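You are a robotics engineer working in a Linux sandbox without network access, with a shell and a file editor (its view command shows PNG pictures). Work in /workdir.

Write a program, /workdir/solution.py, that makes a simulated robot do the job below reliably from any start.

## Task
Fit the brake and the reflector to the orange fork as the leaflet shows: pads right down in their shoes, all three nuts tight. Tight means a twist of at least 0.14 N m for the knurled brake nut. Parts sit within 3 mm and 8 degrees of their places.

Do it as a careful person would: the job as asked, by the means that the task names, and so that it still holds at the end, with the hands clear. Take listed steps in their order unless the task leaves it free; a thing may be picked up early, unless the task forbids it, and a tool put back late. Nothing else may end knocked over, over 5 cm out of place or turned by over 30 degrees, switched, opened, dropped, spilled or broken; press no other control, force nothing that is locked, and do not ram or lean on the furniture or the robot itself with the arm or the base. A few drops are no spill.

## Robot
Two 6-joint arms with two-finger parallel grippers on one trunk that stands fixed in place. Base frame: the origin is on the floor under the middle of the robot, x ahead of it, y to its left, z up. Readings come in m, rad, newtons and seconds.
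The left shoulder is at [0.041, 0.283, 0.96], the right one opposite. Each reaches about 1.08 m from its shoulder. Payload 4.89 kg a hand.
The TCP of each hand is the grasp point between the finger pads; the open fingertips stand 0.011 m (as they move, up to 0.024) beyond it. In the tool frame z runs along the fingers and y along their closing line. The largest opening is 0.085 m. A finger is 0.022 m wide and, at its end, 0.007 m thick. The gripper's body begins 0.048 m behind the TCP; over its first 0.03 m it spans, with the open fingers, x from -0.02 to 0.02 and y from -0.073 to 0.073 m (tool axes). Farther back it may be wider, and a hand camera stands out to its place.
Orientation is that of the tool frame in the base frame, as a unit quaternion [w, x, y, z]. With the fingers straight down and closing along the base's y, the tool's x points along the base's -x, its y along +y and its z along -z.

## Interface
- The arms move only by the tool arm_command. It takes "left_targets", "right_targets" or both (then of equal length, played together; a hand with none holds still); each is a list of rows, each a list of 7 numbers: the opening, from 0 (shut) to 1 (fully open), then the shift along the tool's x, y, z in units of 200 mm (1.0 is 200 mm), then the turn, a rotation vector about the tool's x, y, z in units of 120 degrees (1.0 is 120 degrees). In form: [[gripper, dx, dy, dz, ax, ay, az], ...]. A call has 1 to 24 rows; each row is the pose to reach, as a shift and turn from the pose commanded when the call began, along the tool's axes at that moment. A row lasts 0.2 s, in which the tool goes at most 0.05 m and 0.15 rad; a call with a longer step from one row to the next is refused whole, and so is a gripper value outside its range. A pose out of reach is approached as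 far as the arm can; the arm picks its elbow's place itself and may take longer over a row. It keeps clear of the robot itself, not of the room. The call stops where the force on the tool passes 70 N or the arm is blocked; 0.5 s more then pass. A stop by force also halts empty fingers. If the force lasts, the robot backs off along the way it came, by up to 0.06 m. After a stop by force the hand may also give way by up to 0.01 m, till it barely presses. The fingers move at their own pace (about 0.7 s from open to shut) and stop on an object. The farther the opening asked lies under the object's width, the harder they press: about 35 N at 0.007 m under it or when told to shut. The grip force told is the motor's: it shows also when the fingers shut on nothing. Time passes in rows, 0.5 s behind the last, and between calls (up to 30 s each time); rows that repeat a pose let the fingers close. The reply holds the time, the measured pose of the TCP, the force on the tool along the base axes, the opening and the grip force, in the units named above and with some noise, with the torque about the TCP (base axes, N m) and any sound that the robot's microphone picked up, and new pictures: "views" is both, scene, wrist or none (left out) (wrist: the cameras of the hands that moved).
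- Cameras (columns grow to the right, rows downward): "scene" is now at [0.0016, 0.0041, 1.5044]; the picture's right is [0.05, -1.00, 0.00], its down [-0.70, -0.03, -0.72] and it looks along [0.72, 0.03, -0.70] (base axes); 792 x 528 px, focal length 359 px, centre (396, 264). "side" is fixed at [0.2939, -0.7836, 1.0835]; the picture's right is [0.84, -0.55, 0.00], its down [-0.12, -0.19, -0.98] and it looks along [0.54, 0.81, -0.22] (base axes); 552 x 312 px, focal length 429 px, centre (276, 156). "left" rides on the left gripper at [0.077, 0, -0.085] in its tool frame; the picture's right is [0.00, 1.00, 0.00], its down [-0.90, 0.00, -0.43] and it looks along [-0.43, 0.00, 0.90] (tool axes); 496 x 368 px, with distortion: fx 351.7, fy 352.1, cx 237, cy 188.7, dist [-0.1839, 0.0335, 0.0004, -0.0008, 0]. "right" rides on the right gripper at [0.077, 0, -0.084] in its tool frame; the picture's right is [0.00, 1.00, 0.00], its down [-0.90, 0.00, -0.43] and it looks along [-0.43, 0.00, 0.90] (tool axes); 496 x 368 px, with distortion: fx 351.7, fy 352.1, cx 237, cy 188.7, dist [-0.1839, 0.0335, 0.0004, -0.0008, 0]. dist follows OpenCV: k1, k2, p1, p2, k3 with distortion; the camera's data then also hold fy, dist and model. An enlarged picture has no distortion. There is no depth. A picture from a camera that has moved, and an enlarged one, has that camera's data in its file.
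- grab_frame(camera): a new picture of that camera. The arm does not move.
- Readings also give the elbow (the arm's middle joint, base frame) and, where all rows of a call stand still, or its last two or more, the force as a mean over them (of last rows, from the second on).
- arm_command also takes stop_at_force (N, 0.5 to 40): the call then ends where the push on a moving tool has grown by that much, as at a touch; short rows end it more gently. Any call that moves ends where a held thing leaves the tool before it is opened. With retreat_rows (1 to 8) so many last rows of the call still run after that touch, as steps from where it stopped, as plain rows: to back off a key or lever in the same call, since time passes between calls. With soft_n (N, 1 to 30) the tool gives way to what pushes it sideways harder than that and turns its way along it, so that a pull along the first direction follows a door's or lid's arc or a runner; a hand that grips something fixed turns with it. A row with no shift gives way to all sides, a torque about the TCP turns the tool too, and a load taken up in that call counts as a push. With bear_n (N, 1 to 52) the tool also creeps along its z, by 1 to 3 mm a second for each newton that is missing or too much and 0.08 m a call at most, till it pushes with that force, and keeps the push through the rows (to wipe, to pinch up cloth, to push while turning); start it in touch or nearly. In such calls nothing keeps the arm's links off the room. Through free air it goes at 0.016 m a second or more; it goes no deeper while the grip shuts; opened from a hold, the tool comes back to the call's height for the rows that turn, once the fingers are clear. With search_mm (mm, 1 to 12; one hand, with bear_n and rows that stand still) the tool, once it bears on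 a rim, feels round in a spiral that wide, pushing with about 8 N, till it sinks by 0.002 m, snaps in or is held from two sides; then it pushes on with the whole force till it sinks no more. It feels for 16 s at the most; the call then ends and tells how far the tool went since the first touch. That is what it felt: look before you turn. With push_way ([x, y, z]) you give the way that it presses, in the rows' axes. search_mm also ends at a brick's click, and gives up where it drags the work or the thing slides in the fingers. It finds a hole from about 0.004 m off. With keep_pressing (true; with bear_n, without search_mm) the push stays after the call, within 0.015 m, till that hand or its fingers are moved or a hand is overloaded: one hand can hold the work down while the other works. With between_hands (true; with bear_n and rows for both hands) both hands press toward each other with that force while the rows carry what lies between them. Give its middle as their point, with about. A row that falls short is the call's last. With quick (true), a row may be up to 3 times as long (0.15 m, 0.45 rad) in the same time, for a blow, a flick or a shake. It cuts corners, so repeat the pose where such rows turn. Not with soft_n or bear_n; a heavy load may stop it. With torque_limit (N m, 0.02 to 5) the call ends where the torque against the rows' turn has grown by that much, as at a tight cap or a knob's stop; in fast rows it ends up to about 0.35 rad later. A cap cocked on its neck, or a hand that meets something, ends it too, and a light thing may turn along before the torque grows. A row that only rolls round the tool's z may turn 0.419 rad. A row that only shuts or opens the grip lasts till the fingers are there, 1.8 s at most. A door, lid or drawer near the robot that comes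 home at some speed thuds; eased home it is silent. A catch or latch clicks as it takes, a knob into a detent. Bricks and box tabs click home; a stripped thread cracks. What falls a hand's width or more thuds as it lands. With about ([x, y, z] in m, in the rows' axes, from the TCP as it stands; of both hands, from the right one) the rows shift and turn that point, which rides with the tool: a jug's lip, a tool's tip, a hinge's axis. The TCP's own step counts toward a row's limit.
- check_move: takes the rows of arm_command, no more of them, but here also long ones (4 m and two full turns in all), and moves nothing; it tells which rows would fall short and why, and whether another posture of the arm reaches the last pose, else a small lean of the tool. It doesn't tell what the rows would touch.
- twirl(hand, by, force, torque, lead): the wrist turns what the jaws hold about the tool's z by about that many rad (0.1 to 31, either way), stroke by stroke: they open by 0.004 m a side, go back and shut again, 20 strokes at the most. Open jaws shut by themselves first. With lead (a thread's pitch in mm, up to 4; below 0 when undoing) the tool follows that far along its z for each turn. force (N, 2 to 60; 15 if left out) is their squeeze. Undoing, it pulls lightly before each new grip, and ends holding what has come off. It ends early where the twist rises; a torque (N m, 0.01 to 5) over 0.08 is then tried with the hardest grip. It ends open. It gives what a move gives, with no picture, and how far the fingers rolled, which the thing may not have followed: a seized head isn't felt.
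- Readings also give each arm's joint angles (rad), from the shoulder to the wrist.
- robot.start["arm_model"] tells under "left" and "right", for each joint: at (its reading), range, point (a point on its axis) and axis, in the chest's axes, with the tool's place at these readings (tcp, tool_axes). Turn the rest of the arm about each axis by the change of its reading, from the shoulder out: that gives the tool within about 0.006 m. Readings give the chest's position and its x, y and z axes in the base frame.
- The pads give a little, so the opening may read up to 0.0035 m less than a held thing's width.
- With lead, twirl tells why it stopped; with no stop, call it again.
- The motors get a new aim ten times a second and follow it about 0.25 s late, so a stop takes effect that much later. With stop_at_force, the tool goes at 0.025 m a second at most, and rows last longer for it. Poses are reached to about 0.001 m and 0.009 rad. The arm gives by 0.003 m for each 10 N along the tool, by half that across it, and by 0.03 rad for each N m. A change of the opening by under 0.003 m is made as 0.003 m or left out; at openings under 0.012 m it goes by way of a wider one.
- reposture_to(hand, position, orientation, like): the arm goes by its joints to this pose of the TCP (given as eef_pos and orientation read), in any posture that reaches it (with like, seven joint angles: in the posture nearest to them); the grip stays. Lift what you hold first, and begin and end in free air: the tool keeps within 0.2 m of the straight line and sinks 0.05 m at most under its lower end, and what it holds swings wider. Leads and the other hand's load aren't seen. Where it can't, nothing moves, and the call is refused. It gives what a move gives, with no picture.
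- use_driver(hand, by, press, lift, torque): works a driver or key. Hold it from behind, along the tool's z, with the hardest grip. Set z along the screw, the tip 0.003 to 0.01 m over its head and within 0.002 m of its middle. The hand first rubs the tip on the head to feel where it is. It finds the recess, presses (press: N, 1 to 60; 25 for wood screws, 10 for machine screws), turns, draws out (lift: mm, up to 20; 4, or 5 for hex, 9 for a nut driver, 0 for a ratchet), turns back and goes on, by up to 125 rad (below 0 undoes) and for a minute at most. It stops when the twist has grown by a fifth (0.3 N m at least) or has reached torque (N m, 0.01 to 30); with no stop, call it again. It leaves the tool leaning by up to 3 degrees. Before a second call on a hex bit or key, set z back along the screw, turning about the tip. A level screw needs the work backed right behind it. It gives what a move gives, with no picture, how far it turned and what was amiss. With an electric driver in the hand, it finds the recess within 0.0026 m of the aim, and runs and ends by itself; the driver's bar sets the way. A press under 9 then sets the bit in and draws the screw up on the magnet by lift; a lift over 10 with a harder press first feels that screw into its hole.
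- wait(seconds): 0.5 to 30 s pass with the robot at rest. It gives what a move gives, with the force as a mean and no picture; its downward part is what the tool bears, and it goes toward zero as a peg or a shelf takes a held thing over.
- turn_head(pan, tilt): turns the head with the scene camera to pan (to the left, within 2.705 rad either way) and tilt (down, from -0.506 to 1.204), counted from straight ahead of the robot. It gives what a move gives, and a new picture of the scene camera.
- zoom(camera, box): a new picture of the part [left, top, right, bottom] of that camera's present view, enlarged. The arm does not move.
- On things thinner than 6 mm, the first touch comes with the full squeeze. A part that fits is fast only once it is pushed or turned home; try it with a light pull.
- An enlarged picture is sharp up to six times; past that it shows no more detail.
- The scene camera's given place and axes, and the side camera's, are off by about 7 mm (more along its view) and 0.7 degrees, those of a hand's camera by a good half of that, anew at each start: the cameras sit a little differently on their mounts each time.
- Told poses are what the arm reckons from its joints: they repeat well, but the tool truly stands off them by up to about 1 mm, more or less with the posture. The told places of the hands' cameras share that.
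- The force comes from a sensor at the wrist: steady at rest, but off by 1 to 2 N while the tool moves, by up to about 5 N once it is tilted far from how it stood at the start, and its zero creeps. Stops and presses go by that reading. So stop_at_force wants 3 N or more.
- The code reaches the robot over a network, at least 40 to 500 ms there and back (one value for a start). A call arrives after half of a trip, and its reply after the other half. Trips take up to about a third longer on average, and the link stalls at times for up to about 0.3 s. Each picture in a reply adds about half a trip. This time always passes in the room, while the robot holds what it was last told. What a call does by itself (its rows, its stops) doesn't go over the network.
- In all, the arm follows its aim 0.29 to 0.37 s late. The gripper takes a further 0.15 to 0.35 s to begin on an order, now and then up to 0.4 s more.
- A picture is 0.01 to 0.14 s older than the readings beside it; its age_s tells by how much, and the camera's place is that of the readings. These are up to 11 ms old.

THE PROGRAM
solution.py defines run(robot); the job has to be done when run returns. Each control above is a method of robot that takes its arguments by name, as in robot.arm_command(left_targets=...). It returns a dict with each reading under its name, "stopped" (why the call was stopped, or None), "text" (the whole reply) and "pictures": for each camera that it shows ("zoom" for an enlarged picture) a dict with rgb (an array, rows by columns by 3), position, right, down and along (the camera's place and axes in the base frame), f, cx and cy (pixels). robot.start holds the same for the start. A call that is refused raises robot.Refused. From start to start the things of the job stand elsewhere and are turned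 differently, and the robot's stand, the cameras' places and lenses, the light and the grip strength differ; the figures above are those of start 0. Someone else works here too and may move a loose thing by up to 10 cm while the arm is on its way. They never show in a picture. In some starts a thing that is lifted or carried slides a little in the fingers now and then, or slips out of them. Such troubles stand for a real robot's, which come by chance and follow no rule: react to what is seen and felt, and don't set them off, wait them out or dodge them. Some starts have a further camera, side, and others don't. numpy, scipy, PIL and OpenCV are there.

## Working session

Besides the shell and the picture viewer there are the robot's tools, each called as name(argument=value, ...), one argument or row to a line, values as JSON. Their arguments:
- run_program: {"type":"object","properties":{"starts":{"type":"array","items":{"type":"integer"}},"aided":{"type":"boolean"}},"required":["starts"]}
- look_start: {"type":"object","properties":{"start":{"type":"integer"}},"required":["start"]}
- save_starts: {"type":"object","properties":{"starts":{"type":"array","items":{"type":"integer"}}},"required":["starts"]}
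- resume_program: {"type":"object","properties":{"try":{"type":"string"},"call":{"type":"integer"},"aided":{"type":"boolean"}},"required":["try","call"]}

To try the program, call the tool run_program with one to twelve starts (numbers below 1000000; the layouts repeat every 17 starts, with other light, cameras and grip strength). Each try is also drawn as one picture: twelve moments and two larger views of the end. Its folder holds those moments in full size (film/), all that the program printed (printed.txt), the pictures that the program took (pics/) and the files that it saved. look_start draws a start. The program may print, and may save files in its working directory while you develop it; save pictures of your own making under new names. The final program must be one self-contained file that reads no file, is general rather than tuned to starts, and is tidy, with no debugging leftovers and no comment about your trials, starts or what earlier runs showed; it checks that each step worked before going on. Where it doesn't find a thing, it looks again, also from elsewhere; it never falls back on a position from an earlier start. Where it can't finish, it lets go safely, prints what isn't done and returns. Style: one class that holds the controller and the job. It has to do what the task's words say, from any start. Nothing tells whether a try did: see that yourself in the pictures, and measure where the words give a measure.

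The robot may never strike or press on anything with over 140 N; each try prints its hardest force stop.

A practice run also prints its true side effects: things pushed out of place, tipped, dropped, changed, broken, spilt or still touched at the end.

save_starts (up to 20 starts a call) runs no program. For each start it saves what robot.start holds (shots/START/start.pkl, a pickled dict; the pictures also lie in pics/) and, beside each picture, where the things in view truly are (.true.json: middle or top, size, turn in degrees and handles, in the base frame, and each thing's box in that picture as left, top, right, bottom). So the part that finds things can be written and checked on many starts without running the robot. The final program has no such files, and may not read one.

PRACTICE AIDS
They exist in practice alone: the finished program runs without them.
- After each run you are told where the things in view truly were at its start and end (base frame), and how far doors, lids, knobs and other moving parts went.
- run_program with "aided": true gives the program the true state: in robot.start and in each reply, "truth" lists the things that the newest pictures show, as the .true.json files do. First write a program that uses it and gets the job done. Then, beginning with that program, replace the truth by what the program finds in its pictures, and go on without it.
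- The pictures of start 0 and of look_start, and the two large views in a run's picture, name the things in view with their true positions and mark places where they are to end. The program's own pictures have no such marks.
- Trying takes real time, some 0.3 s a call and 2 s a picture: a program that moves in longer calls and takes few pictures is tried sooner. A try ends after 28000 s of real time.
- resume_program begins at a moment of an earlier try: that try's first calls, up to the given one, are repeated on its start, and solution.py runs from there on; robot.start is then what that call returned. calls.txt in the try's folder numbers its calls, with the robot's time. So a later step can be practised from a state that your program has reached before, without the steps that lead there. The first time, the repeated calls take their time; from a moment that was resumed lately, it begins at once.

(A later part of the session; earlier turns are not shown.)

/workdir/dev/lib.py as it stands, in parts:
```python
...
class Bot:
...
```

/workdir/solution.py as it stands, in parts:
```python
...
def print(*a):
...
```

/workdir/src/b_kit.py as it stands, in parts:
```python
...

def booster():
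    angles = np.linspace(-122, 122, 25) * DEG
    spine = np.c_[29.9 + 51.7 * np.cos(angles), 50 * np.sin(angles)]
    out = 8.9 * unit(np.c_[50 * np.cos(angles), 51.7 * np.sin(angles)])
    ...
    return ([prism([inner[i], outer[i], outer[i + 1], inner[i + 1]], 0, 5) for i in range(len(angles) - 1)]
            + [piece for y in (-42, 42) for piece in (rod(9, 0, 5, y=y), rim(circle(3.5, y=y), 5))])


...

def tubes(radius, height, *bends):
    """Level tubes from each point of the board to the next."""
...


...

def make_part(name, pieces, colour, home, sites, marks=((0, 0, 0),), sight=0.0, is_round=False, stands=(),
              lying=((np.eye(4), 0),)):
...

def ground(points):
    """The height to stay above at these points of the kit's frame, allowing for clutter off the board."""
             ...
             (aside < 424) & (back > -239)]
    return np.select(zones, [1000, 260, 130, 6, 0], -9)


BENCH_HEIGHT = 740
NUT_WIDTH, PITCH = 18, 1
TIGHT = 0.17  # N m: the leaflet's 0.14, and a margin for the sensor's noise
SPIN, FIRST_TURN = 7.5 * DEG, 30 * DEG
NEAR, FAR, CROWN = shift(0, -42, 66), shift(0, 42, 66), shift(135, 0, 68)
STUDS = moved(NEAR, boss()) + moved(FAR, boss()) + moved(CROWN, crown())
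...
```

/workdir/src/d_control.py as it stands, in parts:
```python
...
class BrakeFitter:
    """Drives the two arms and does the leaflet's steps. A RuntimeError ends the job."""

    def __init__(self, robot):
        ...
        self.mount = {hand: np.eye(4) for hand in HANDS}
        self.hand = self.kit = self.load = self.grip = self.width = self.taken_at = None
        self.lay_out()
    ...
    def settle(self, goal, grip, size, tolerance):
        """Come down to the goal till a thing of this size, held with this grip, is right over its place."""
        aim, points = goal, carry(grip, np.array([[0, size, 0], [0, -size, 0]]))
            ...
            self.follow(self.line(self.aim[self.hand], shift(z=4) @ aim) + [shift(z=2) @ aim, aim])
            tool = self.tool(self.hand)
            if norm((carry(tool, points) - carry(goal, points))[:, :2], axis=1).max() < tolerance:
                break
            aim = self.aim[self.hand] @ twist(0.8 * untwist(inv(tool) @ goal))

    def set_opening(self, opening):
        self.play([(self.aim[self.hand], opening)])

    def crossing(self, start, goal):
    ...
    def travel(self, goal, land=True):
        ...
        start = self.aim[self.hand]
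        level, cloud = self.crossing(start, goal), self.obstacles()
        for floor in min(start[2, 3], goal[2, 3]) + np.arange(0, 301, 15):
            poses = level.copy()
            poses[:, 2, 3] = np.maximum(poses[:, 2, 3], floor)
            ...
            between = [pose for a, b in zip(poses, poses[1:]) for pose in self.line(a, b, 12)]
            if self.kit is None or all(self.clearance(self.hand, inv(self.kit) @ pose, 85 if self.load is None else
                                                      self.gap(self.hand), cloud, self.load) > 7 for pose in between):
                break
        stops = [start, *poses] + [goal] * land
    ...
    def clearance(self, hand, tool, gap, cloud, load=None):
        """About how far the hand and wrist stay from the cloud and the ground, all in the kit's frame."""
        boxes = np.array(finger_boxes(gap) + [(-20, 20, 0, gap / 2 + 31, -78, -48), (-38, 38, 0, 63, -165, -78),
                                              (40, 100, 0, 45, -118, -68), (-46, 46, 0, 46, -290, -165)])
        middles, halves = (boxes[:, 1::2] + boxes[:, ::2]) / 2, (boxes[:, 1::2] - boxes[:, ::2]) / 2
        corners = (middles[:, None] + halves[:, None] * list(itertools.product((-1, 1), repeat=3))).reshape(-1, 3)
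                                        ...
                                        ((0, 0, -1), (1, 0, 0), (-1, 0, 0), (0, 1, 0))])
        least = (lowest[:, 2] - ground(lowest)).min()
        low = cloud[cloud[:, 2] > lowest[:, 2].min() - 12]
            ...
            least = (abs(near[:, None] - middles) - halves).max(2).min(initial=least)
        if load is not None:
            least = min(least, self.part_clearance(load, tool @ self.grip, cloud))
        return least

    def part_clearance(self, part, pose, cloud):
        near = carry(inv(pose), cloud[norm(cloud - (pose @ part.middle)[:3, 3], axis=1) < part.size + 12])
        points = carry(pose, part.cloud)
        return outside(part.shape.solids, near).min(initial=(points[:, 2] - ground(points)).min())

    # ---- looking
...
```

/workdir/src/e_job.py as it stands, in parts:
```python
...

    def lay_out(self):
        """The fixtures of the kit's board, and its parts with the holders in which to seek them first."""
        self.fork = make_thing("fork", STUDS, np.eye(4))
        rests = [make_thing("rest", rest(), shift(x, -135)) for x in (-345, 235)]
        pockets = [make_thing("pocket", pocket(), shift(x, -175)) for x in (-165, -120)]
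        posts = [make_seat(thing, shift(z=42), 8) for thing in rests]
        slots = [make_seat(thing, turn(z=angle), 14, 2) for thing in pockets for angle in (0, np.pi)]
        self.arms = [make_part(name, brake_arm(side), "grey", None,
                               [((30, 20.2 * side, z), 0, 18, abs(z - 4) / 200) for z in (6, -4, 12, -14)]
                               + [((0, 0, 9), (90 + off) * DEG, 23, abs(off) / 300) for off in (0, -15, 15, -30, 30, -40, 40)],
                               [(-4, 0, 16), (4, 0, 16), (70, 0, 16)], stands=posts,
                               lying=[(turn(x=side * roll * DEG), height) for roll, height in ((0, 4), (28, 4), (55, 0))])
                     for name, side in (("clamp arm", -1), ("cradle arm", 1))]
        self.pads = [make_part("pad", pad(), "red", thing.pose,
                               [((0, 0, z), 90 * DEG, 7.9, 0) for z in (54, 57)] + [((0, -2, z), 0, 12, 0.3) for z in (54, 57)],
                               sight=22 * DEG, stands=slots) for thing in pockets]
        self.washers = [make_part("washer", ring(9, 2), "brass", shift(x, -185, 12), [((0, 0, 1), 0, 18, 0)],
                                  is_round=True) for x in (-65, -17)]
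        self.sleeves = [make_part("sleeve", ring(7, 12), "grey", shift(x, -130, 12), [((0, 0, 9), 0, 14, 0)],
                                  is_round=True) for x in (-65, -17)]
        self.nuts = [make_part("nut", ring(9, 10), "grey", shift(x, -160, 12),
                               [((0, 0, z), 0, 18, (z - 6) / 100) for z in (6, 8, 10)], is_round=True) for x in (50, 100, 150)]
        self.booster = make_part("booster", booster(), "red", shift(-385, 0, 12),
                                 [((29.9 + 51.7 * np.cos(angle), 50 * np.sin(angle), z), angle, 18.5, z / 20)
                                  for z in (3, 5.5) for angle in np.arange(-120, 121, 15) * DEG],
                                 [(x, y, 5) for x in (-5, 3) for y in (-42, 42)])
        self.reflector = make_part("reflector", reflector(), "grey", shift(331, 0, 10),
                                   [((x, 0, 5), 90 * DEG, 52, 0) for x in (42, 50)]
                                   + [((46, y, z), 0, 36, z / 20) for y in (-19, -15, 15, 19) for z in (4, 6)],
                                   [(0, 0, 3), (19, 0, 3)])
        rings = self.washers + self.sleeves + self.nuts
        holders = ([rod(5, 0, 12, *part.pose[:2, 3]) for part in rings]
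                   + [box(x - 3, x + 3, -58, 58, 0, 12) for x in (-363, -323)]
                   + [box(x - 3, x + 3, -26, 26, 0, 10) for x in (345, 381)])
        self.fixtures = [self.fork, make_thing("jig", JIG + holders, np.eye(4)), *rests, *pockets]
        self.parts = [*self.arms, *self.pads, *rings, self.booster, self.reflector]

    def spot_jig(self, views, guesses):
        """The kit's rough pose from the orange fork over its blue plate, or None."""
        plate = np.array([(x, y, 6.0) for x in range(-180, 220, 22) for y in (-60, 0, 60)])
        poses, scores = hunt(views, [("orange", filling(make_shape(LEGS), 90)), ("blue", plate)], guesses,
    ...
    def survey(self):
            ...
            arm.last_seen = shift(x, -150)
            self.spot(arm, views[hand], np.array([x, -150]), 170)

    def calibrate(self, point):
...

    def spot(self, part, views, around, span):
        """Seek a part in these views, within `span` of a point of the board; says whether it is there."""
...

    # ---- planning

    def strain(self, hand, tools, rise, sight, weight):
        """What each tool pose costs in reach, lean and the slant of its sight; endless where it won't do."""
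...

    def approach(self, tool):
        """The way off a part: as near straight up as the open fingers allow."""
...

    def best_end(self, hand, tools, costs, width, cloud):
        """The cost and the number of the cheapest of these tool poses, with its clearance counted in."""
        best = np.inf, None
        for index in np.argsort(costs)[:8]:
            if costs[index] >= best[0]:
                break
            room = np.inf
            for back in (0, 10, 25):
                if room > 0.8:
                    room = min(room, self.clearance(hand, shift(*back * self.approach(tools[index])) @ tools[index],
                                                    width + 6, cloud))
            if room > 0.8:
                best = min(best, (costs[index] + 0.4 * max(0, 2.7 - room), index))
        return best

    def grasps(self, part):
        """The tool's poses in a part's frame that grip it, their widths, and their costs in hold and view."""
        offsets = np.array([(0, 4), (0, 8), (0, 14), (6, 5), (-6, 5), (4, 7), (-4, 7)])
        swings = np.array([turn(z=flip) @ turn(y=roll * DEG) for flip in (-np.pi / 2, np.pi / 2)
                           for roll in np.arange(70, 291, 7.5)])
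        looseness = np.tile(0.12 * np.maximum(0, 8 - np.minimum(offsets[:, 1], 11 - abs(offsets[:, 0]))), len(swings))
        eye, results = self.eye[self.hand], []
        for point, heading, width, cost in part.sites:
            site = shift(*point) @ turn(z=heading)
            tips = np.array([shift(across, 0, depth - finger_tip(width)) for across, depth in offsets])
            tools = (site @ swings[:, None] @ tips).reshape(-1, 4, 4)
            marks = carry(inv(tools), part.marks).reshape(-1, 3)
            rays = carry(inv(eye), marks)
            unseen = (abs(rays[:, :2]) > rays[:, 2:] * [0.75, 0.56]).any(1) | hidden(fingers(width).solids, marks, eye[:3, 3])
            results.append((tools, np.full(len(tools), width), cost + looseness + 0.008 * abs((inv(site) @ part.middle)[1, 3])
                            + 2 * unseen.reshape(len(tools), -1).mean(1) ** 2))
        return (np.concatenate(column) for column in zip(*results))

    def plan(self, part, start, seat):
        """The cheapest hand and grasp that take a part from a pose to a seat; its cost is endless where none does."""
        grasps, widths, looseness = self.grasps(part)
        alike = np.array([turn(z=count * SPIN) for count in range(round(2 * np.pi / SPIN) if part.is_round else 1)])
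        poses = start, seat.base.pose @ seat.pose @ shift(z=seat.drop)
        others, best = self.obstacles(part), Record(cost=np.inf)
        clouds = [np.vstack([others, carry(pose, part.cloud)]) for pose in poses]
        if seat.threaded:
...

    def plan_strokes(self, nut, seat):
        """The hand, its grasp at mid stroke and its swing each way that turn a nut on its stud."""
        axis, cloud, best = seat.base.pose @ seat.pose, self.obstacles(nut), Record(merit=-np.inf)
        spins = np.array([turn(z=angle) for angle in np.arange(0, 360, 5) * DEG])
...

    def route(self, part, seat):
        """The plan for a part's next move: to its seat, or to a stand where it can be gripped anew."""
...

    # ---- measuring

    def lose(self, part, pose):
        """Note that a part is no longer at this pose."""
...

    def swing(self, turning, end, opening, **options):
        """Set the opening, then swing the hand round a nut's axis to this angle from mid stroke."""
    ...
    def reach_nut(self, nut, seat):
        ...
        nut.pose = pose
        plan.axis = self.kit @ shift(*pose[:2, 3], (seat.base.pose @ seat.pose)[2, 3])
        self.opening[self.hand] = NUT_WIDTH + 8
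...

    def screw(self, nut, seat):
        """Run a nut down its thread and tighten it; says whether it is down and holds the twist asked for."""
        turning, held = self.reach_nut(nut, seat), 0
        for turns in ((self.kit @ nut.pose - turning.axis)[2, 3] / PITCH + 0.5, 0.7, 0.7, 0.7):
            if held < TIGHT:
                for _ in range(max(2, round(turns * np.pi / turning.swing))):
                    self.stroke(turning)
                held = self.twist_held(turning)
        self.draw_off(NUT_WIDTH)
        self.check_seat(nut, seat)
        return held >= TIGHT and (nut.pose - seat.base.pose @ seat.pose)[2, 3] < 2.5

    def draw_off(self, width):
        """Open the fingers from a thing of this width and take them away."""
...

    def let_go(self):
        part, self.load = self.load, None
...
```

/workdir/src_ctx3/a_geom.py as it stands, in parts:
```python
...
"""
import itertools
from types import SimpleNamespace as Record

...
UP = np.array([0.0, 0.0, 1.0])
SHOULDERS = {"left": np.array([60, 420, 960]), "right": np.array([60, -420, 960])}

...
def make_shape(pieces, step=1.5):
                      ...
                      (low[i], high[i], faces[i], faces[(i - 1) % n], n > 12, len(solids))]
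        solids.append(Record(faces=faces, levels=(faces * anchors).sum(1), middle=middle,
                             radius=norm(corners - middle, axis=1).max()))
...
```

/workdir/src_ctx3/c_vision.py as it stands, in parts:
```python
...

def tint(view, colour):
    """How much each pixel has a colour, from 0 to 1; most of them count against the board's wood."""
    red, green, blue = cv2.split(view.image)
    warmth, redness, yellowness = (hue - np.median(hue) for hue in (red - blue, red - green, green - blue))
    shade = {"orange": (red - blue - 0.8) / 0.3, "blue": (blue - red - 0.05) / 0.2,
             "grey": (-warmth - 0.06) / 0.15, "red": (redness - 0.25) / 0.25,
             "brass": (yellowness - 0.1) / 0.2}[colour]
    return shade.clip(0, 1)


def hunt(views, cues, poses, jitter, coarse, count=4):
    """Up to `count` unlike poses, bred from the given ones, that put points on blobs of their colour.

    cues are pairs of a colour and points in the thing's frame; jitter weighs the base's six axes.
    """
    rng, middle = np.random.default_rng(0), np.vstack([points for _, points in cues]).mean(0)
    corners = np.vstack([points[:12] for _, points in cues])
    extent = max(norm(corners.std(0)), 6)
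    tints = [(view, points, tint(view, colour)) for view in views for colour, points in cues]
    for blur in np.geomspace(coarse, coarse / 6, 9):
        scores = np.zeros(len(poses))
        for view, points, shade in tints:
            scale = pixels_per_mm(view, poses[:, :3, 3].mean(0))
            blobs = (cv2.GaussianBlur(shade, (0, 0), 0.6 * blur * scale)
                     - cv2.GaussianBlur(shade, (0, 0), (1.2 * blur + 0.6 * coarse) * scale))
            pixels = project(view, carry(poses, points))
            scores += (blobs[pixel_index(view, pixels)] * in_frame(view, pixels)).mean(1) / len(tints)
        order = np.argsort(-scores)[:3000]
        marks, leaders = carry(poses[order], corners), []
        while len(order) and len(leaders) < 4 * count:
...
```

View /tmp/m.png

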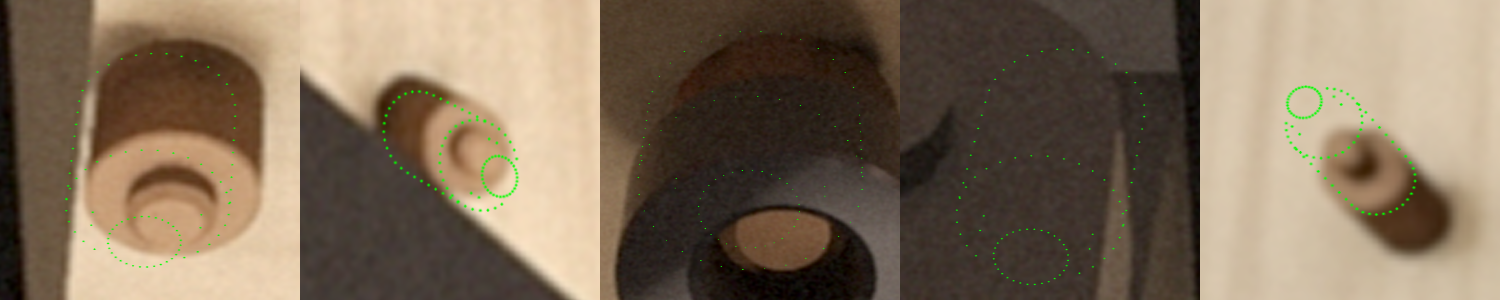

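```bash
cd /workdir && rm -rf src_ctx4 && cp -r src src_ctx4 && python3 - <<'E'
import re
def sub(f,a,b,n=1):
    s=open(f).read();assert s.count(a)>=1,(f,a);assert n!=1 or s.count(a)==1,(f,a,s.count(a));open(f,'w').write(s.replace(a,b))
A,B,C,D='src/a_geom.py','src/b_kit.py','src/c_vision.py','src/d_control.py'
sub(A,"""solids.append(Record(faces=faces, levels=(faces * anchors).sum(1), middle=middle,""","""solids.append(Record(faces=faces, levels=(faces * anchors).sum(1), corners=corners, middle=middle,""")
# ---- kit
sub(B,'''def booster():
    angles''','''def booster():
    """Its holes count fourfold, since its outline tells little of how it is turned."""
    angles''')
sub(B,"for piece in (rod(9, 0, 5, y=y), rim(circle(3.5, y=y), 5))])","for piece in [rod(9, 0, 5, y=y)] + 4 * [rim(circle(3.5, y=y), 5)]])")
sub(B,'''def tubes(''','''def peg():
    return [rod(5.2, 0, 12), rod(2.6, 12, 14.5, tip=2.2)]


def tubes(''')
s=open(B).read();i=s.index('def make_part(');k=s.index('def ground(')
s=s[:i]+'''def make_part(name, pieces, colour, home, sites, stands=(), marks=((0, 0, 0),), sight=0.0, is_round=False, flip=None,
              lying=(np.eye(4),), propped=()):
    """A loose part. Each site is a point between two faces to grip, their heading, their distance and a cost.

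    As it is fitted, the camera should see its marks, looking `sight` away from straight down. It is the same
    again after a `flip`. It rests on the board at the tilts `lying`, and against something at those `propped`.
    """
    part = make_thing(name, pieces, home, colour=colour, sites=sites, stands=stands, marks=np.array(marks, float),
                      sight=sight, is_round=is_round, fitted=False, nudges=0, last_seen=None)
    part.filling = filling(part.shape, 70)
    part.middle = shift(*part.filling.mean(0))
    part.size = norm(part.shape.points - part.middle[:3, 3], axis=1).max()
    part.spins = np.array([turn(z=count * SPIN) for count in range(round(2 * np.pi / SPIN) if is_round else 1)])
    part.flips = [np.eye(4)] if flip is None else [np.eye(4), flip]
    part.lying, part.propped = ([shift(z=-carry(tilt @ inv(part.middle), part.cloud)[:, 2].min()) @ tilt @ inv(part.middle)
                                 for tilt in tilts] for tilts in (lying, propped))
    return part


def make_seat(base, pose, depth, drop=0.0, push=0.0, play=3.5, slew=np.pi, threaded=False):
    """A place on a base, reached straight down through `depth`.

    The last `drop` of that is left to gravity, or else the part is pushed home with `push` newtons.
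    A part is on its seat when it shows no more than `play` above it and `slew` askew.
    """
    return Record(base=base, pose=pose, depth=depth, drop=drop, push=push, play=play, slew=slew, threaded=threaded)


def pose_on(seat, height=0.0):
    return seat.base.pose @ shift(z=height) @ seat.pose


def offset(part, seat):
    """The shift and the turn of a part from where it lies on a seat."""
    return untwist(inv(pose_on(seat)) @ part.pose)


def is_caught(part, seat):
    """Whether a part is so far down its way to a seat that it can't fall off."""
    off = offset(part, seat)
    return norm(off[:2]) < 3 and -4 < off[2] < seat.depth / 2 + 3


def is_on(part, seat):
    off = offset(part, seat)
    return norm(off[:2]) < 2 and -4 < off[2] < seat.play and abs(off[5]) <= seat.slew * (1 + part.nudges)


'''+s[k:]
s=s.replace('''    return np.select(zones, [1000, 260, 130, 6, 0], -9)
''','''    return np.select(zones, [1000, 260, 130, 6, 0], -9)


def heights(part, pose):
    """How far above the ground the points of a part lie."""
    points = carry(pose, part.cloud)
    return points[:, 2] - ground(points)
''').replace("TIGHT = 0.17  # N m: the leaflet's 0.14, and a margin for the sensor's noise","TIGHT, SURELY_TIGHT = 0.15, 0.17  # N m: the 0.14 asked for, with margins for the sensor's noise")
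open(B,'w').write(s)
# ---- vision
s=open(C).read();i=s.index('def tint(');k=s.index('        order = np.argsort(-scores)[:3000]')
s=s[:i]+'''def tint(view, colour):
    """How much each pixel has a colour, from 0 to 1; most of them count against the board's wood."""
    red, green, blue = cv2.split(view.image)
    wood = (red - blue > -0.05) & (red - blue < 0.7) & (red > np.percentile(red, 25))
    redness, yellowness = (hue - np.median(hue[wood] if wood.any() else hue) for hue in (red - green, green - blue))
    shades = {"orange": [(red - blue - 0.8) / 0.3], "blue": [(blue - red - 0.05) / 0.2],
              "grey": [(-redness - yellowness - 0.05) / 0.12, (redness + 0.25) / 0.08],
              "red": [(redness - 0.3) / 0.2, (0.55 * redness - yellowness) / 0.1],
              "brass": [(yellowness - 0.1) / 0.15, (0.25 - redness) / 0.1]}[colour]
    return np.min(shades, 0).clip(0, 1)


def uncovered(view, screens):
    """1 at the pixels that none of these shapes covers, else 0."""
    mask = np.ones(view.rgb.shape[:2], "u1")
    for shape, pose in (*view.screens, *screens):
        for solid in shape.solids:
            corners = project(view, carry(pose, solid.corners)).clip(-9999, 9999)
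            cv2.fillConvexPoly(mask, cv2.convexHull(corners.astype("i4")), 0)
    return cv2.erode(mask, np.ones((7, 7)))


def hunt(views, cues, poses, jitter, coarse, count, known=()):
    """Up to `count` unlike poses, bred from the given ones, that put points on blobs of their colour.

    cues are pairs of a colour and points in the thing's frame; jitter weighs the base's six axes.
    What the known shapes cover is passed over.
    """
    rng, middle = np.random.default_rng(0), np.vstack([points for _, points in cues]).mean(0)
    corners = np.vstack([points[:12] for _, points in cues])
    extent = max(norm(corners.std(0)), 6)
    tints = [(view, points, tint(view, colour) * uncovered(view, known)) for view in views for colour, points in cues]
    for blur in np.geomspace(coarse, coarse / 6, 9):
        scores, shown = np.zeros(len(poses)), np.ones(len(poses))
        for view, points, shade in tints:
            scale = pixels_per_mm(view, poses[:, :3, 3].mean(0))
            blobs = (cv2.GaussianBlur(shade, (0, 0), 0.6 * blur * scale)
                     - cv2.GaussianBlur(shade, (0, 0), (1.2 * blur + 0.6 * coarse) * scale))
            pixels = project(view, carry(poses, points))
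            inside = in_frame(view, pixels)
            scores += (blobs[pixel_index(view, pixels)] * inside).mean(1)
            shown += inside.mean(1)
        scores /= np.sqrt(shown * len(tints) ** 2 / (len(tints) + 1))
'''+s[k:]
open(C,'w').write(s)
# ---- control
sub(D,"self.hand = self.kit = self.load = self.grip = self.width = self.taken_at = None","self.hand = self.kit = self.load = self.grip = self.width = self.origin = None")
sub(D,'''        """Come down to the goal till a thing of this size, held with this grip, is right over its place."""''','''        """Come down to the goal till a thing of this size, held with this grip, is right over its place."""''')
sub(D,'''            tool = self.tool(self.hand)
            if norm((carry(tool, points) - carry(goal, points))[:, :2], axis=1).max() < tolerance:
                break
            aim = self.aim[self.hand] @ twist(0.8 * untwist(inv(tool) @ goal))
''','''            tool = self.tool(self.hand)
            miss = norm((carry(tool, points) - carry(goal, points))[:, :2], axis=1).max()
            if miss < tolerance:
                break
            aim = self.aim[self.hand] @ twist(0.8 * untwist(inv(tool) @ goal))
        if miss > 2.5:
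            raise RuntimeError("the hand can't get over its place")
''')
sub(D,'''        level, cloud = self.crossing(start, goal), self.obstacles()
''','''        level, cloud = self.crossing(start, goal), self.obstacles()
        gap, room = (85, 7) if self.load is None else (self.gap(self.hand), 11)
''')
sub(D,'''            if self.kit is None or all(self.clearance(self.hand, inv(self.kit) @ pose, 85 if self.load is None else
                                                      self.gap(self.hand), cloud, self.load) > 7 for pose in between):
''','''            if self.kit is None or all(self.clearance(self.hand, inv(self.kit) @ pose, gap, cloud, self.load) > room
                                       for pose in between):
''')
sub(D,'''        """About how far the hand and wrist stay from the cloud and the ground, all in the kit's frame."""''','''        """About how far the hand and wrist stay from the cloud and the ground, all in the kit's frame.

        The ground counts as 1 mm lower, since the fingertips may touch it.
        """''')
sub(D,"least = (lowest[:, 2] - ground(lowest)).min()","least = (lowest[:, 2] - ground(lowest)).min() + 1")
sub(D,'''        if load is not None:
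            least = min(least, self.part_clearance(load, tool @ self.grip, cloud))
        return least
''','''        if load is not None:
            least = min(least, heights(load, tool @ self.grip).min(), self.part_clearance(load, tool @ self.grip, cloud))
        return least
''')
sub(D,'''        near = carry(inv(pose), cloud[norm(cloud - (pose @ part.middle)[:3, 3], axis=1) < part.size + 12])
        points = carry(pose, part.cloud)
        return outside(part.shape.solids, near).min(initial=(points[:, 2] - ground(points)).min())
''','''        near = carry(inv(pose), cloud[norm(cloud - (pose @ part.middle)[:3, 3], axis=1) < part.size + 15])
        return outside(part.shape.solids, near).min(initial=15)
''')
E
python3 - <<'E'
s=open('/workdir/src/e_job.py').read()
def swap(a,b,new):
    global s
    i=s.index(a);k=s.index(b,i);s=s[:i]+new+s[k:]
swap('    def lay_out(','    def spot_jig(','''    def lay_out(self):
        """The fixtures of the kit's board, and its parts with the holders in which to seek them first."""
        self.board, self.fork = Record(name="board", pose=np.eye(4)), make_thing("fork", STUDS, np.eye(4))
        rests = [make_thing("rest", rest(), shift(x, -135)) for x in (-345, 235)]
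        pockets = [make_thing("pocket", pocket(), shift(x, -175)) for x in (-165, -120)]
        pegs = [make_thing("peg", peg(), shift(*place)) for place in
                ((-65, -185), (-17, -185), (-65, -130), (-17, -130), (50, -160), (100, -160), (150, -160))]
        posts = [make_seat(thing, shift(z=42), 8) for thing in rests]
        slots = [make_seat(thing, turn(z=angle), 14, 2) for thing in pockets for angle in (0, np.pi)]
        pins = [make_seat(thing, shift(z=12), 7) for thing in pegs]

        def rolled(*angles):
            return [turn(x=angle * DEG) for angle in angles]

        def rings(name, radius, height, colour, levels, stands):
            sites = [((0, 0, z), 0, 2 * radius, (z - levels[0]) / 100) for z in levels]
            return [make_part(name, ring(radius, height), colour, pose_on(stand), sites, stands, is_round=True,
                              flip=shift(z=height) @ turn(x=np.pi), lying=rolled(0, 90)[:1 + (height > 5)])
                    for stand in stands]

        self.arms = [make_part(name, brake_arm(side), "grey", None,
                               [((30, 20.2 * side, z), 0, 18, abs(z - 4) / 200) for z in (6, -4, 12, -14, -26)]
                               + [((0, 0, 9), (90 + off) * DEG, 23, abs(off) / 300) for off in (0, -15, 15, -30, 30, -40, 40)],
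                               posts, [(-4, 0, 16), (4, 0, 16), (70, 0, 16)],
                               lying=rolled(55 * side, -90 * side, 180), propped=rolled(0, 28 * side))
                     for name, side in (("clamp arm", -1), ("cradle arm", 1))]
        self.pads = [make_part("pad", pad(), "red", thing.pose,
                               [((0, 0, z), 90 * DEG, 7.9, 0) for z in (54, 57)] + [((0, -2, z), 0, 12, 0.3) for z in (54, 57)],
                               slots, sight=22 * DEG, flip=shift(z=60) @ turn(y=np.pi), propped=rolled(0),
                               lying=[turn(x=90 * DEG) @ turn(z=angle * DEG) for angle in (0, 106, 180)]) for thing in pockets]
        self.washers = rings("washer", 9, 2, "brass", (1,), pins[:2])
        self.sleeves = rings("sleeve", 7, 12, "grey", (9,), pins[2:4])
        self.nuts = rings("nut", 9, 10, "grey", (6, 8, 10), pins[4:])
        self.booster = make_part("booster", booster(), "red", shift(-385, 0, 12),
                                 [((29.9 + 51.7 * np.cos(angle), 50 * np.sin(angle), z), angle, 18.5, z / 20)
                                  for z in (3, 5.5) for angle in np.arange(-105, 106, 15) * DEG],
                                 marks=[(x, y, 5) for x in (-5, 3) for y in (-42, 42)], flip=shift(z=5) @ turn(x=np.pi))
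        self.reflector = make_part("reflector", reflector(), "grey", shift(331, 0, 10),
                                   [((x, 0, 5), 90 * DEG, 52, 0) for x in (42, 50)]
                                   + [((46, y, z), 0, 36, z / 20) for y in (-19, -15, 15, 19) for z in (4, 6)],
                                   marks=[(0, 0, 3), (19, 0, 3)], lying=rolled(0, 90, -90, 180))
        rails = ([box(x - 3, x + 3, -58, 58, 0, 12) for x in (-363, -323)]
                 + [box(x - 3, x + 3, -26, 26, 0, 10) for x in (345, 381)])
        self.fixtures = [self.fork, make_thing("jig", JIG + rails, np.eye(4)), *rests, *pockets, *pegs]
        self.parts = [*self.arms, *self.pads, *self.washers, *self.sleeves, self.booster, *self.nuts, self.reflector]

''')
s=s.replace("""            self.spot(arm, views[hand], np.array([x, -150]), 170)
""","""            arm.pose = next(iter(self.spot(arm, views[hand], np.array([x, -150]), 170)), None)
""")
swap('    def spot(self','    # ---- planning','''    def spot(self, part, views, around, span, likely=()):
        """The poses, best first, at which a part may show in these views within `span` of a point of the board."""
        steps = np.arange(-span, span + 1, np.clip(part.size / 2, 7, 16))
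        places = twist([(around[0] + x, around[1] + y, 0, 0, 0, angle * DEG) for x in steps for y in steps
                        for angle in range(0, 360, 45 if part.is_round else 18)])
        places[:, 2, 3] = ground(places[:, :3, 3])
        places = self.kit @ places[places[:, 2, 3] < 10]
        guesses = np.vstack([places @ lie for lie in part.lying + part.propped])
        known = [(thing.shape, self.kit @ thing.pose) for thing in self.things(part, *self.fixtures[1:])]
        poses, _ = hunt(views, [(part.colour, part.filling)], guesses, np.ones(6), 8, 6, known)
        screens, cloud, found = self.screens(part), self.obstacles(part, *self.fixtures), []
        for guess in [self.kit @ pose for pose in likely] + list(poses):
            pose, score = fit(views, part.shape, guess, np.array([2, 2, 2, 0.08, 0.05, 0.05]), guess @ part.middle, screens)
            pose = max((inv(self.kit) @ pose @ flip for flip in part.flips), key=lambda pose: pose[2, 2])
            if score > 0.36 and heights(part, pose).min() > -4 and self.part_clearance(part, pose, cloud) > -2.3:
                found.append((score, pose))
        return [pose for _, pose in sorted(found, key=lambda result: -result[0])]

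    def face(self, point):
        """Use the hand that can look at a point of the kit's frame from the most sides."""
        point = carry(self.kit, point[None])[0]
        self.use(max(HANDS, key=lambda hand: len(list(self.vantages(hand, point, 220))) + 2 * (hand == self.hand)))

    def confirm(self, part, pose):
        """Look closely whether a part lies at this pose, and note it if so."""
        middle = (pose @ part.middle)[:3, 3]
        pose, score = self.measure_part(part, self.inspect(middle, part.size + 18, 4, 170), pose, 2, 2, 0.06)
        sunk = heights(part, pose).min()
        part.pose = shift(z=-sunk * (sunk < 2)) @ pose if score > 0.45 else None
        return part.pose is not None

    def search(self, part, seat):
        """Find a part: first where it was last seen, then all over the board and round it."""
        last = (part.last_seen @ part.middle)[:3, 3]
        likely = [part.last_seen, pose_on(seat, seat.drop * seat.threaded)] + [pose_on(stand) for stand in part.stands]
        places = sorted((np.array([x, y, 10]) for x in range(-450, 451, 180) for y in (-190, -50, 90)),
                        key=lambda place: norm(place - last))
        for distance, place in itertools.product((250, 210), [np.r_[last[:2], min(last[2], 40)]] + places):
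            self.face(place)
            views = self.inspect(place, 130, 3, distance)
            near = [pose for pose in likely if norm((pose[:3, 3] - place)[:2]) < 100]
            if views and any(self.confirm(part, pose) for pose in self.spot(part, views, place, 130, near)[:3]):
                return
        raise LookupError(f"the {part.name} is nowhere to be seen")

''')
swap('    def strain(','    def approach(','''    def strain(self, hand, tools, rise, sight=None):
        """What each tool pose costs in reach, lean and the slant of its sight; endless where it won't do."""
        spare = np.minimum(reach(hand, tools), reach(hand, shift(z=rise) @ tools))
        lean = np.arccos(-tools[..., 2, 2].clip(-1, 1))
        slant = np.arccos(-(tools[..., 2, :3] @ unit(PINCH - self.eye[hand][:3, 3])).clip(-1, 1))
        cost = 0.15 * lean + 0.03 * np.maximum(0, 25 - spare)
        if sight is None:
            cost += 0.4 * slant ** 2
        else:
            cost += 1.2 * (slant - sight) ** 2 + (slant < sight / 2)
        return np.where((spare > 2) & (lean < 66 * DEG) & (slant < 80 * DEG), cost, np.inf)

''')
swap('    def best_end(','    def plan_strokes(','''    def best_end(self, hand, tools, costs, width, cloud):
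        """The cost and the number of the cheapest of these tool poses, with its clearance counted in."""
        best = np.inf, None
        for index in np.argsort(costs)[:8]:
            if costs[index] >= best[0]:
                break
            room, way = np.inf, self.approach(tools[index])
            for back, spread in ((0, 6), (0, 0), (10, 6), (25, 6), (50, 6)):
                if room > 0.8:
                    room = min(room, self.clearance(hand, shift(*back * way) @ tools[index], width + spread, cloud))
            if room > 0.8:
                best = min(best, (costs[index] + 0.4 * max(0, 2.7 - room), index))
        return best

    def grasps(self, part):
        """The tool's poses in a part's frame that grip it, their widths, and their costs in hold and view."""
        offsets = np.array([(0, 4), (0, 8), (0, 14), (6, 5), (-6, 5), (4, 7), (-4, 7), (8.5, 2), (-8.5, 2)]
                           + [(0, 1), (10, 0.7), (-10, 0.7)] * int(np.ptp(part.shape.points, axis=0).min() < 9))
        swings = np.array([turn(z=flip) @ turn(y=roll * DEG) for flip in (-np.pi / 2, np.pi / 2)
                           for roll in np.arange(67.5, 293, 7.5)])
        hold = np.minimum(offsets[:, 1], 11 - abs(offsets[:, 0]))
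        looseness = np.tile(np.maximum(0, 4 / hold - 0.5), len(swings))
        eye, results = self.eye[self.hand], []
        for point, heading, width, cost in part.sites:
            site = shift(*point) @ turn(z=heading)
            tips = np.array([shift(across, 0, depth - finger_tip(width)) for across, depth in offsets])
            tools = (site @ swings[:, None] @ tips).reshape(-1, 4, 4)
            marks = carry(inv(tools), part.marks).reshape(-1, 3)
            rays = carry(inv(eye), marks)
            unseen = (abs(rays[:, :2]) > rays[:, 2:] * [0.75, 0.56]).any(1) | hidden(fingers(width).solids, marks, eye[:3, 3])
            results.append((tools, np.full(len(tools), width), cost + looseness + 0.008 * abs((inv(site) @ part.middle)[1, 3])
                            + 2 * unseen.reshape(len(tools), -1).mean(1) ** 2))
        return (np.concatenate(column) for column in zip(*results))

    def plan(self, part, start, seat):
        """The cheapest hand and grasp that take a part from a pose to a seat; its cost is endless where none does.

        It is gripped as if `turned` into a pose that looks the same, and set down with a `spin`.
        """
        grasps, widths, looseness = self.grasps(part)
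        alike = np.vstack([flip @ part.spins for flip in part.flips if (start @ flip)[2, 2] > -0.7 or len(part.flips) == 1])
        poses = start, pose_on(seat, seat.drop)
        others, best = self.obstacles(part), Record(cost=np.inf)
        clouds = [np.vstack([others, carry(pose, part.cloud)]) for pose in poses]
        if seat.threaded:
            clouds[1] = carry(swung(poses[1], np.eye(4), 0, FIRST_TURN, 0.3), clouds[1]).reshape(-1, 3)
        tools = start @ alike @ grasps[:, None], poses[1] @ part.spins @ grasps[:, None]
        for hand in sorted(HANDS, key=lambda hand: hand != self.hand):
            picking = self.strain(hand, self.kit @ tools[0], 40)
            placing = self.strain(hand, self.kit @ tools[1], seat.depth + 7, None if seat.base is self.board else part.sight)
            if seat.threaded:
                placing = np.max([np.roll(placing, count, 1) for count in range(round(FIRST_TURN / SPIN) + 1)], 0)
            base = looseness + 0.2 * (hand != self.hand)
            bounds = base + picking.min(1) + placing.min(1)
            for g in np.argsort(bounds):
                if bounds[g] >= best.cost - 0.02:
                    break
                cost, first = self.best_end(hand, tools[0][g], picking[g], widths[g], clouds[0])
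                if first is not None:
                    more, last = self.best_end(hand, tools[1][g], placing[g], widths[g], clouds[1])
                    if base[g] + cost + more < best.cost:
                        best = Record(cost=base[g] + cost + more, hand=hand, seat=seat, width=widths[g],
                                      grasp=grasps[g], turned=alike[first], spin=part.spins[last])
        return best

''')
s=s.replace("axis, cloud, best = seat.base.pose @ seat.pose, self.obstacles(nut)","axis, cloud, best = pose_on(seat), self.obstacles(nut)")
swap('    def route(','    # ---- measuring','''    def plan_by_stand(self, part, start, seat):
        """The plan for a move from a pose to a seat, or to a stand for a new grip where that is much cheaper."""
        best = self.plan(part, start, seat)
        least = best.cost - 2
        for stand in part.stands if best.cost > 2.5 else ():
            if not any(other.pose is not None and is_caught(other, stand) for other in self.parts if other is not part):
                first = self.plan(part, start, stand)
                total = first.cost + (self.plan(part, pose_on(stand), seat).cost if first.cost < least else np.inf)
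                if total < least:
                    best, least = first, total
        return best

    def bare_spots(self, part):
        """Seats on the open board near a part, for every way that it can lie."""
        cloud = self.obstacles(part)
        places = sorted(itertools.product((-300, -220, 200, 300), (-105, -200)),
                        key=lambda place: norm(place - part.pose[:2, 3]))
        for place, lie, heading in itertools.product(places[:4], part.lying, range(0, 360, 360 if part.is_round else 60)):
            pose = shift(*place) @ turn(z=heading * DEG) @ lie
            if self.part_clearance(part, pose, cloud) > 10 and heights(part, pose).min() < 1:
                yield make_seat(self.board, pose, 0)

    def route(self, part, seat):
        """The plan for a part's next move: to its seat, to a stand, or at need to a better spot on the board."""
        best = self.plan_by_stand(part, part.pose, seat)
        if best.cost < np.inf:
            return best
        for spot in self.bare_spots(part):
            best = self.plan(part, part.pose, spot)
            if best.cost < np.inf and self.plan_by_stand(part, spot.pose, seat).cost < np.inf:
                return best
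        self.lose(part, self.kit @ part.pose, "can't be gripped where it lies")

''')
swap('    def lose(','    def swing(','''    def lose(self, part, pose, why="is not where it should be"):
        """Note that a part has to be sought anew, beginning at this pose."""
        part.last_seen, part.pose = inv(self.kit) @ pose, None
        if part is self.load:
            self.load = None
        raise RuntimeError(f"the {part.name} {why}")

    def measure_part(self, part, views, guess, place, height, tilt):
        """The pose in the kit's frame of a part near a guess, and how well it shows there."""
        guess, slack = self.kit @ guess, np.array([place, place, height, tilt, tilt, 0.03 * place])
        pose, score = fit(views, part.shape, guess, slack, shift(*(guess @ part.middle)[:3, 3]), self.screens(part))
        return inv(self.kit) @ pose, score

    def measure_load(self):
        """See how the part lies in the fingers. One view tells little along its line of sight, so that stays."""
        part, tool, (across, _, along) = self.load, self.tool(self.hand), PINCH - self.eye[self.hand][:3, 3]
        guess, pinch, screens = tool @ self.grip, tool @ shift(*PINCH) @ turn(y=np.arctan2(across, along)), self.screens()
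        view = self.look((guess @ part.middle)[:3, 3], part.size + 12)
        pose, score = fit([view], part.shape, guess, np.array([0.8, 0.5, 0.3, 0.01, 0.015, 0.03]), pinch, screens)
        if score < 0.7:
            slid, better = fit([view], part.shape, guess, np.array([4, 0.7, 0.5, 0.02, 0.15, 0.1]), pinch, screens)
            pose = slid if better > max(0.45, score + 0.13) else pose
        self.grip = inv(tool) @ pose

    def measure_base(self, base, views, point):
        """See where the fork, a stand or a fitted part is near a point."""
        if base is self.board:
            return
        is_part = any(base is part for part in self.parts)
        pose, score = fit(views, base.shape, self.kit @ base.pose,
                          np.array([1.5, 1.5, 0.8, 0, 0, 0.04 if is_part else 0.001]), shift(*point), self.screens(base))
        if score < 0.35:
            raise RuntimeError(f"the {base.name} can't be made out")
        if is_part:
            base.pose = inv(self.kit) @ pose
        else:
            self.kit = pose @ inv(base.pose)

    def place_of(self, seat, height=0.0):
        return self.kit @ pose_on(seat, height)

    def height_over(self, seat):
        return (self.tool(self.hand) @ self.grip - self.place_of(seat))[2, 3]

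    def check_seat(self, part, seat):
        """See how far down its way to a seat a part has come that was just let go."""
        point = (self.place_of(seat) @ part.middle)[:3, 3]
        self.opening[self.hand] = 70
        views = self.look_twice(self.aim[self.hand], point, part.size + 22)
        part.pose = pose_on(seat)
        self.measure_base(seat.base, views, point)
        part.pose, least = None, 0.42
        for height in np.arange(0, seat.depth / 2 + 6, 4):
            pose, score = self.measure_part(part, views, pose_on(seat, height), 1, 2, 0.02)
            if score > least:
                part.pose, least = pose, score + 0.05
            if least > 0.65:
                break
        if part.pose is None:
            self.lose(part, self.place_of(seat))

    # ---- handling

    def come_to(self, part, plan):
        """Bring the open hand over a part, and see where it lies now."""
        self.use(plan.hand)
        middle = (part.pose @ part.middle)[:3, 3]
        views = self.inspect(middle, part.size + 14, 2, 170)
        tool = self.kit @ part.pose @ plan.turned @ plan.grasp
        self.opening[self.hand] = 70
        self.travel(shift(*45 * self.approach(tool)) @ tool, land=False)
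        views.append(self.look(carry(self.kit, middle[None])[0], part.size + 10))
        pose, score = self.measure_part(part, views, part.pose, 2, 1, 0.01 if part.is_round else 0.05)
        if score < 0.38:
            self.lose(part, self.kit @ part.pose)
        part.pose = self.measure_part(part, views[-1:], pose, 0.6, 0.1, 0.002)[0] @ plan.turned

    def take(self, part, plan, seat):
        """Grip a part; a flat one on the board is taken with the fingertips down on the wood."""
        self.come_to(part, plan)
        tool, sink = self.kit @ part.pose @ plan.grasp, 2 * (heights(part, part.pose).max() < 7)
        way = self.approach(tool)
        self.set_opening(plan.width + 6)
        self.settle(shift(*20 * way) @ tool, inv(plan.grasp), 0, 0.7)
        goal = shift(*-(20 + sink) * way) @ self.aim[self.hand]
        if self.move(goal, 2.5, stop_at_force=5) and norm((self.tool(self.hand) - goal)[:3, 3]) > 2 + sink:
            raise RuntimeError(f"the fingers met something beside the {part.name}")
        self.set_opening(max(0, plan.width - 9))
        self.load, self.width, self.origin = part, plan.width, make_seat(self.board, part.pose, 0)
        self.grip = twist(untwist(inv(self.tool(self.hand)) @ tool) * [1, 0, 1, 0, 1, 0]) @ inv(plan.grasp)
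        for stand in (seat, *part.stands):
            if is_caught(part, stand):
                self.origin = make_seat(stand.base, stand.pose @ turn(z=offset(part, stand)[5]), stand.depth, stand.drop)

    def line_up(self, seat, spin, aside):
        """Bring the held part right over a seat, by what the camera shows of both."""
        part, point = self.load, self.place_of(seat, seat.depth - 8)[:3, 3]
        views = self.look_twice(self.place_of(seat, seat.depth + 12) @ spin @ inv(self.grip), point, 30 + part.size / 2)
        self.measure_load()
        self.measure_base(seat.base, views, point)
        home = pose_on(seat, seat.drop) @ spin @ inv(self.grip)
        if seat is not self.origin and self.clearance(self.hand, home, self.width, self.obstacles()) < -3:
            raise RuntimeError(f"the {part.name} has slid too far in the fingers")
        hover = shift(*aside) @ self.place_of(seat, seat.depth + 5) @ spin @ inv(self.grip)
        self.travel(shift(z=6) @ hover)
        self.settle(hover, self.grip, part.size / 2, 0.35 + part.size / 500)

    def slide(self, seat, height, step, **options):
        """Move the held part along its way to a seat, to this height over it."""
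        way = (self.kit @ seat.base.pose)[:3, 2] * (height - self.height_over(seat))
        return self.move(shift(*way) @ self.aim[self.hand], step, **options)

    def bear_down(self, idle, force):
        """Press down in short steps, giving way to the side; says whether the part slid on."""
        caught = self.tool(self.hand)[2, 3]
        for _ in range(14):
            push = self.force() - idle
            if push[2] > force:
                break
            if push[2] < 2 and self.tool(self.hand)[2, 3] < caught - 2.5:
                return True
            step = np.clip(0.15 * (force - push[2]), 0.6, 1.4)
            self.move(shift(*(0.12 * push[:2]).clip(-0.6, 0.6), -step) @ self.aim[self.hand])
        return False

    def insert(self, seat, push):
        """Lower the held part onto a seat; says whether it has gone so far that it may be let go."""
        idle = self.force()
        for _ in range(6):
            if not self.slide(seat, seat.drop or -5, 0.8, stop_at_force=4):
                break
            if self.height_over(seat) < seat.drop + 1.5 and not push:
                break
            if not self.bear_down(idle, max(push, 7)):
                break
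        if seat.threaded:
            return self.catch_thread(seat, idle)
        return self.height_over(seat) < max(seat.drop + 3, seat.depth / 2)

    def catch_thread(self, seat, idle):
        """Turn the nut that rests on its stud; says whether it then holds against a light pull."""
        self.follow(swung(self.place_of(seat), self.aim[self.hand], 0, -FIRST_TURN))
        for _ in range(7):
            self.move(shift(z=1.5) @ self.aim[self.hand])
            if (self.force() - idle)[2] < -3.5:
                return True
        return False

    def place(self, seat, spin):
        """Bring the held part onto a seat, feeling round a little at need; says whether it got there."""
        for count, aside in enumerate(((0, 0), (0, 0), (0.9, 0), (-0.9, 0), (0, 0.9), (0, -0.9))):
            if count:
                self.slide(seat, seat.depth + 10, 5)
            self.line_up(seat, spin, aside)
            if self.insert(seat, seat.push):
                return True
        return False

''')
s=s.replace("(seat.base.pose @ seat.pose)[2, 3])","pose_on(seat)[2, 3])")
swap('    def screw(','    def draw_off(','''    def screw(self, nut, seat):
        """Run a nut down its thread and tighten it; says whether it is down and holds the twist asked for."""
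        turning, held = self.reach_nut(nut, seat), 0
        for turns in (offset(nut, seat)[2] / PITCH + 0.5, 0.7, 0.7, 0.7):
            if held < SURELY_TIGHT:
                for _ in range(max(2, round(turns * np.pi / turning.swing))):
                    self.stroke(turning)
                held = max(held, self.twist_held(turning))
        self.draw_off(NUT_WIDTH)
        self.check_seat(nut, seat)
        return held >= TIGHT and offset(nut, seat)[2] < 2.5

''')
s=s[:s.index('    def let_go(')]+'''    def let_go(self, seat):
        """Open the fingers from the held part, and see how it has come to lie on this seat."""
        part, self.load = self.load, None
        part.pose = inv(self.kit) @ self.tool(self.hand) @ self.grip
        self.draw_off(self.width)
        self.check_seat(part, seat)

    def carry_on(self, part, seat):
        """Carry a part to its seat, or to where it can be gripped better for that."""
        plan, part.nudges = self.route(part, seat), 0
        self.take(part, plan, seat)
        self.slide(self.origin, self.origin.depth + 15, 5)
        if not self.place(plan.seat, plan.spin):
            raise RuntimeError(f"the {part.name} won't go into its place")
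        self.let_go(plan.seat)

    def nudge(self, part, seat):
        """Grip a part that is on its way down to its seat, turn it true and press it home."""
        part.nudges += 1
        plan = self.plan(part, part.pose, seat)
        if plan.cost < np.inf:
            self.take(part, plan, seat)
            askew = 0 if part.is_round else offset(part, seat)[5]
            self.follow(swung(self.place_of(seat), self.aim[self.hand], 0, -askew, 0.02))
            self.insert(seat, seat.push * (1 + part.nudges))
            self.let_go(seat)

    def recover(self):
        """After a mishap, back off, measure the kit anew, and put back what is still held."""
        self.take_bearings(0)
        if self.load is None:
            self.draw_off(min(self.gap(self.hand), 79))
        else:
            self.move(shift(z=50) @ self.aim[self.hand], 5, stop_at_force=15)
        self.find_kit()
        if self.load is not None:
            self.place(self.origin, np.eye(4))
            self.let_go(self.origin)

    def advance(self, part, seat):
        """Take the next step in fitting a part; says whether it is fitted."""
        if part.pose is None:
            self.search(part, seat)
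        if is_on(part, seat):
            return not seat.threaded or self.screw(part, seat)
        if is_caught(part, seat) and part.nudges < 2 and not seat.threaded:
            self.nudge(part, seat)
        else:
            self.carry_on(part, seat)
        return False

    def put_on(self, part, seat):
        """Fit a part, going on after each mishap."""
        trouble, part.fitted, part.nudges = None, False, 0
        for _ in range(12):
            try:
                if trouble is not None:
                    self.recover()
                trouble = None
                part.fitted = self.advance(part, seat)
                if part.fitted:
                    return
            except (RuntimeError, self.robot.Refused) as error:
                trouble = error
        raise RuntimeError(trouble or f"the {part.name} won't go right down")

    # ---- the job

    def steps(self):
        """The leaflet's parts in order, each with its seat. An arm is set true again once it has its pad."""
        def on_studs(parts, z, **more):
            return [(part, make_seat(self.fork, stud @ shift(z=z), 43 - z, **more)) for part, stud in zip(parts, (FAR, NEAR))]

        arms = on_studs(self.arms, 0, play=2.2, slew=1.5 * DEG)
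        pads = [(part, make_seat(arm, shift(30, 23.4 * side, -33) @ turn(z=(side < 0) * np.pi), 49, push=10, play=2.2))
                for part, arm, side in zip(self.pads, self.arms, (-1, 1))]
        return [*arms, pads[0], arms[0], pads[1], arms[1],
                *on_studs(self.washers, 16, drop=9, play=4), *on_studs(self.sleeves, 18, drop=2),
                (self.booster, make_seat(self.fork, shift(z=96), 13)),
                *on_studs(self.nuts, 35, drop=5, play=9, threaded=True),
                (self.reflector, make_seat(self.fork, CROWN, 13, play=2.5, slew=5 * DEG)),
                (self.nuts[2], make_seat(self.fork, CROWN @ shift(z=3), 10, drop=5, play=9, threaded=True))]

    def lay_down(self):
        """Lower what is still held till it touches, and open the fingers."""
        if self.load is not None:
            self.move(shift(z=-400) @ self.aim[self.hand], 4, stop_at_force=4)
            self.load = None
            self.draw_off(self.width)

    def give_up(self, why):
        """Let go safely, take the hands away and say what isn't done."""
        for action in [self.recover] * (self.load is not None) + [self.lay_down, self.park]:
            with contextlib.suppress(RuntimeError, self.robot.Refused):
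                action()
        print(f"Stopped: {why}. Not fitted:", ", ".join(part.name for part in self.parts if not part.fitted))

    def work(self):
        """Do the leaflet's steps in order, then take the hands away."""
        steps = self.steps()
        try:
            self.survey()
            for done, (part, seat) in enumerate(steps, 1):
                self.put_on(part, seat)
                if not any(later.base is part for _, later in steps[done:]):
                    part.pose = pose_on(seat)
            self.park()
        except (RuntimeError, LookupError, self.robot.Refused) as trouble:
            self.give_up(trouble)


def run(robot):
    BrakeFitter(robot).work()
'''
open('/workdir/src/e_job.py','w').write(s)
a=open('/workdir/src/a_geom.py').read().replace("import itertools\n","import contextlib\nimport itertools\n").replace('SHOULDERS = {','PINCH = np.array([0.0, 0.0, 17.0])  # where the fingers hold a part, in the tool\'s frame\nSHOULDERS = {')
open('/workdir/src/a_geom.py','w').write(a)
E
cd /workdir; sed -i 's/A RuntimeError ends the job\./A RuntimeError tells of a mishap./' src/d_control.py; dev/make.sh && python3 -c "import solution" && wc -l solution.py
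```

```text
1424 solution.py
```

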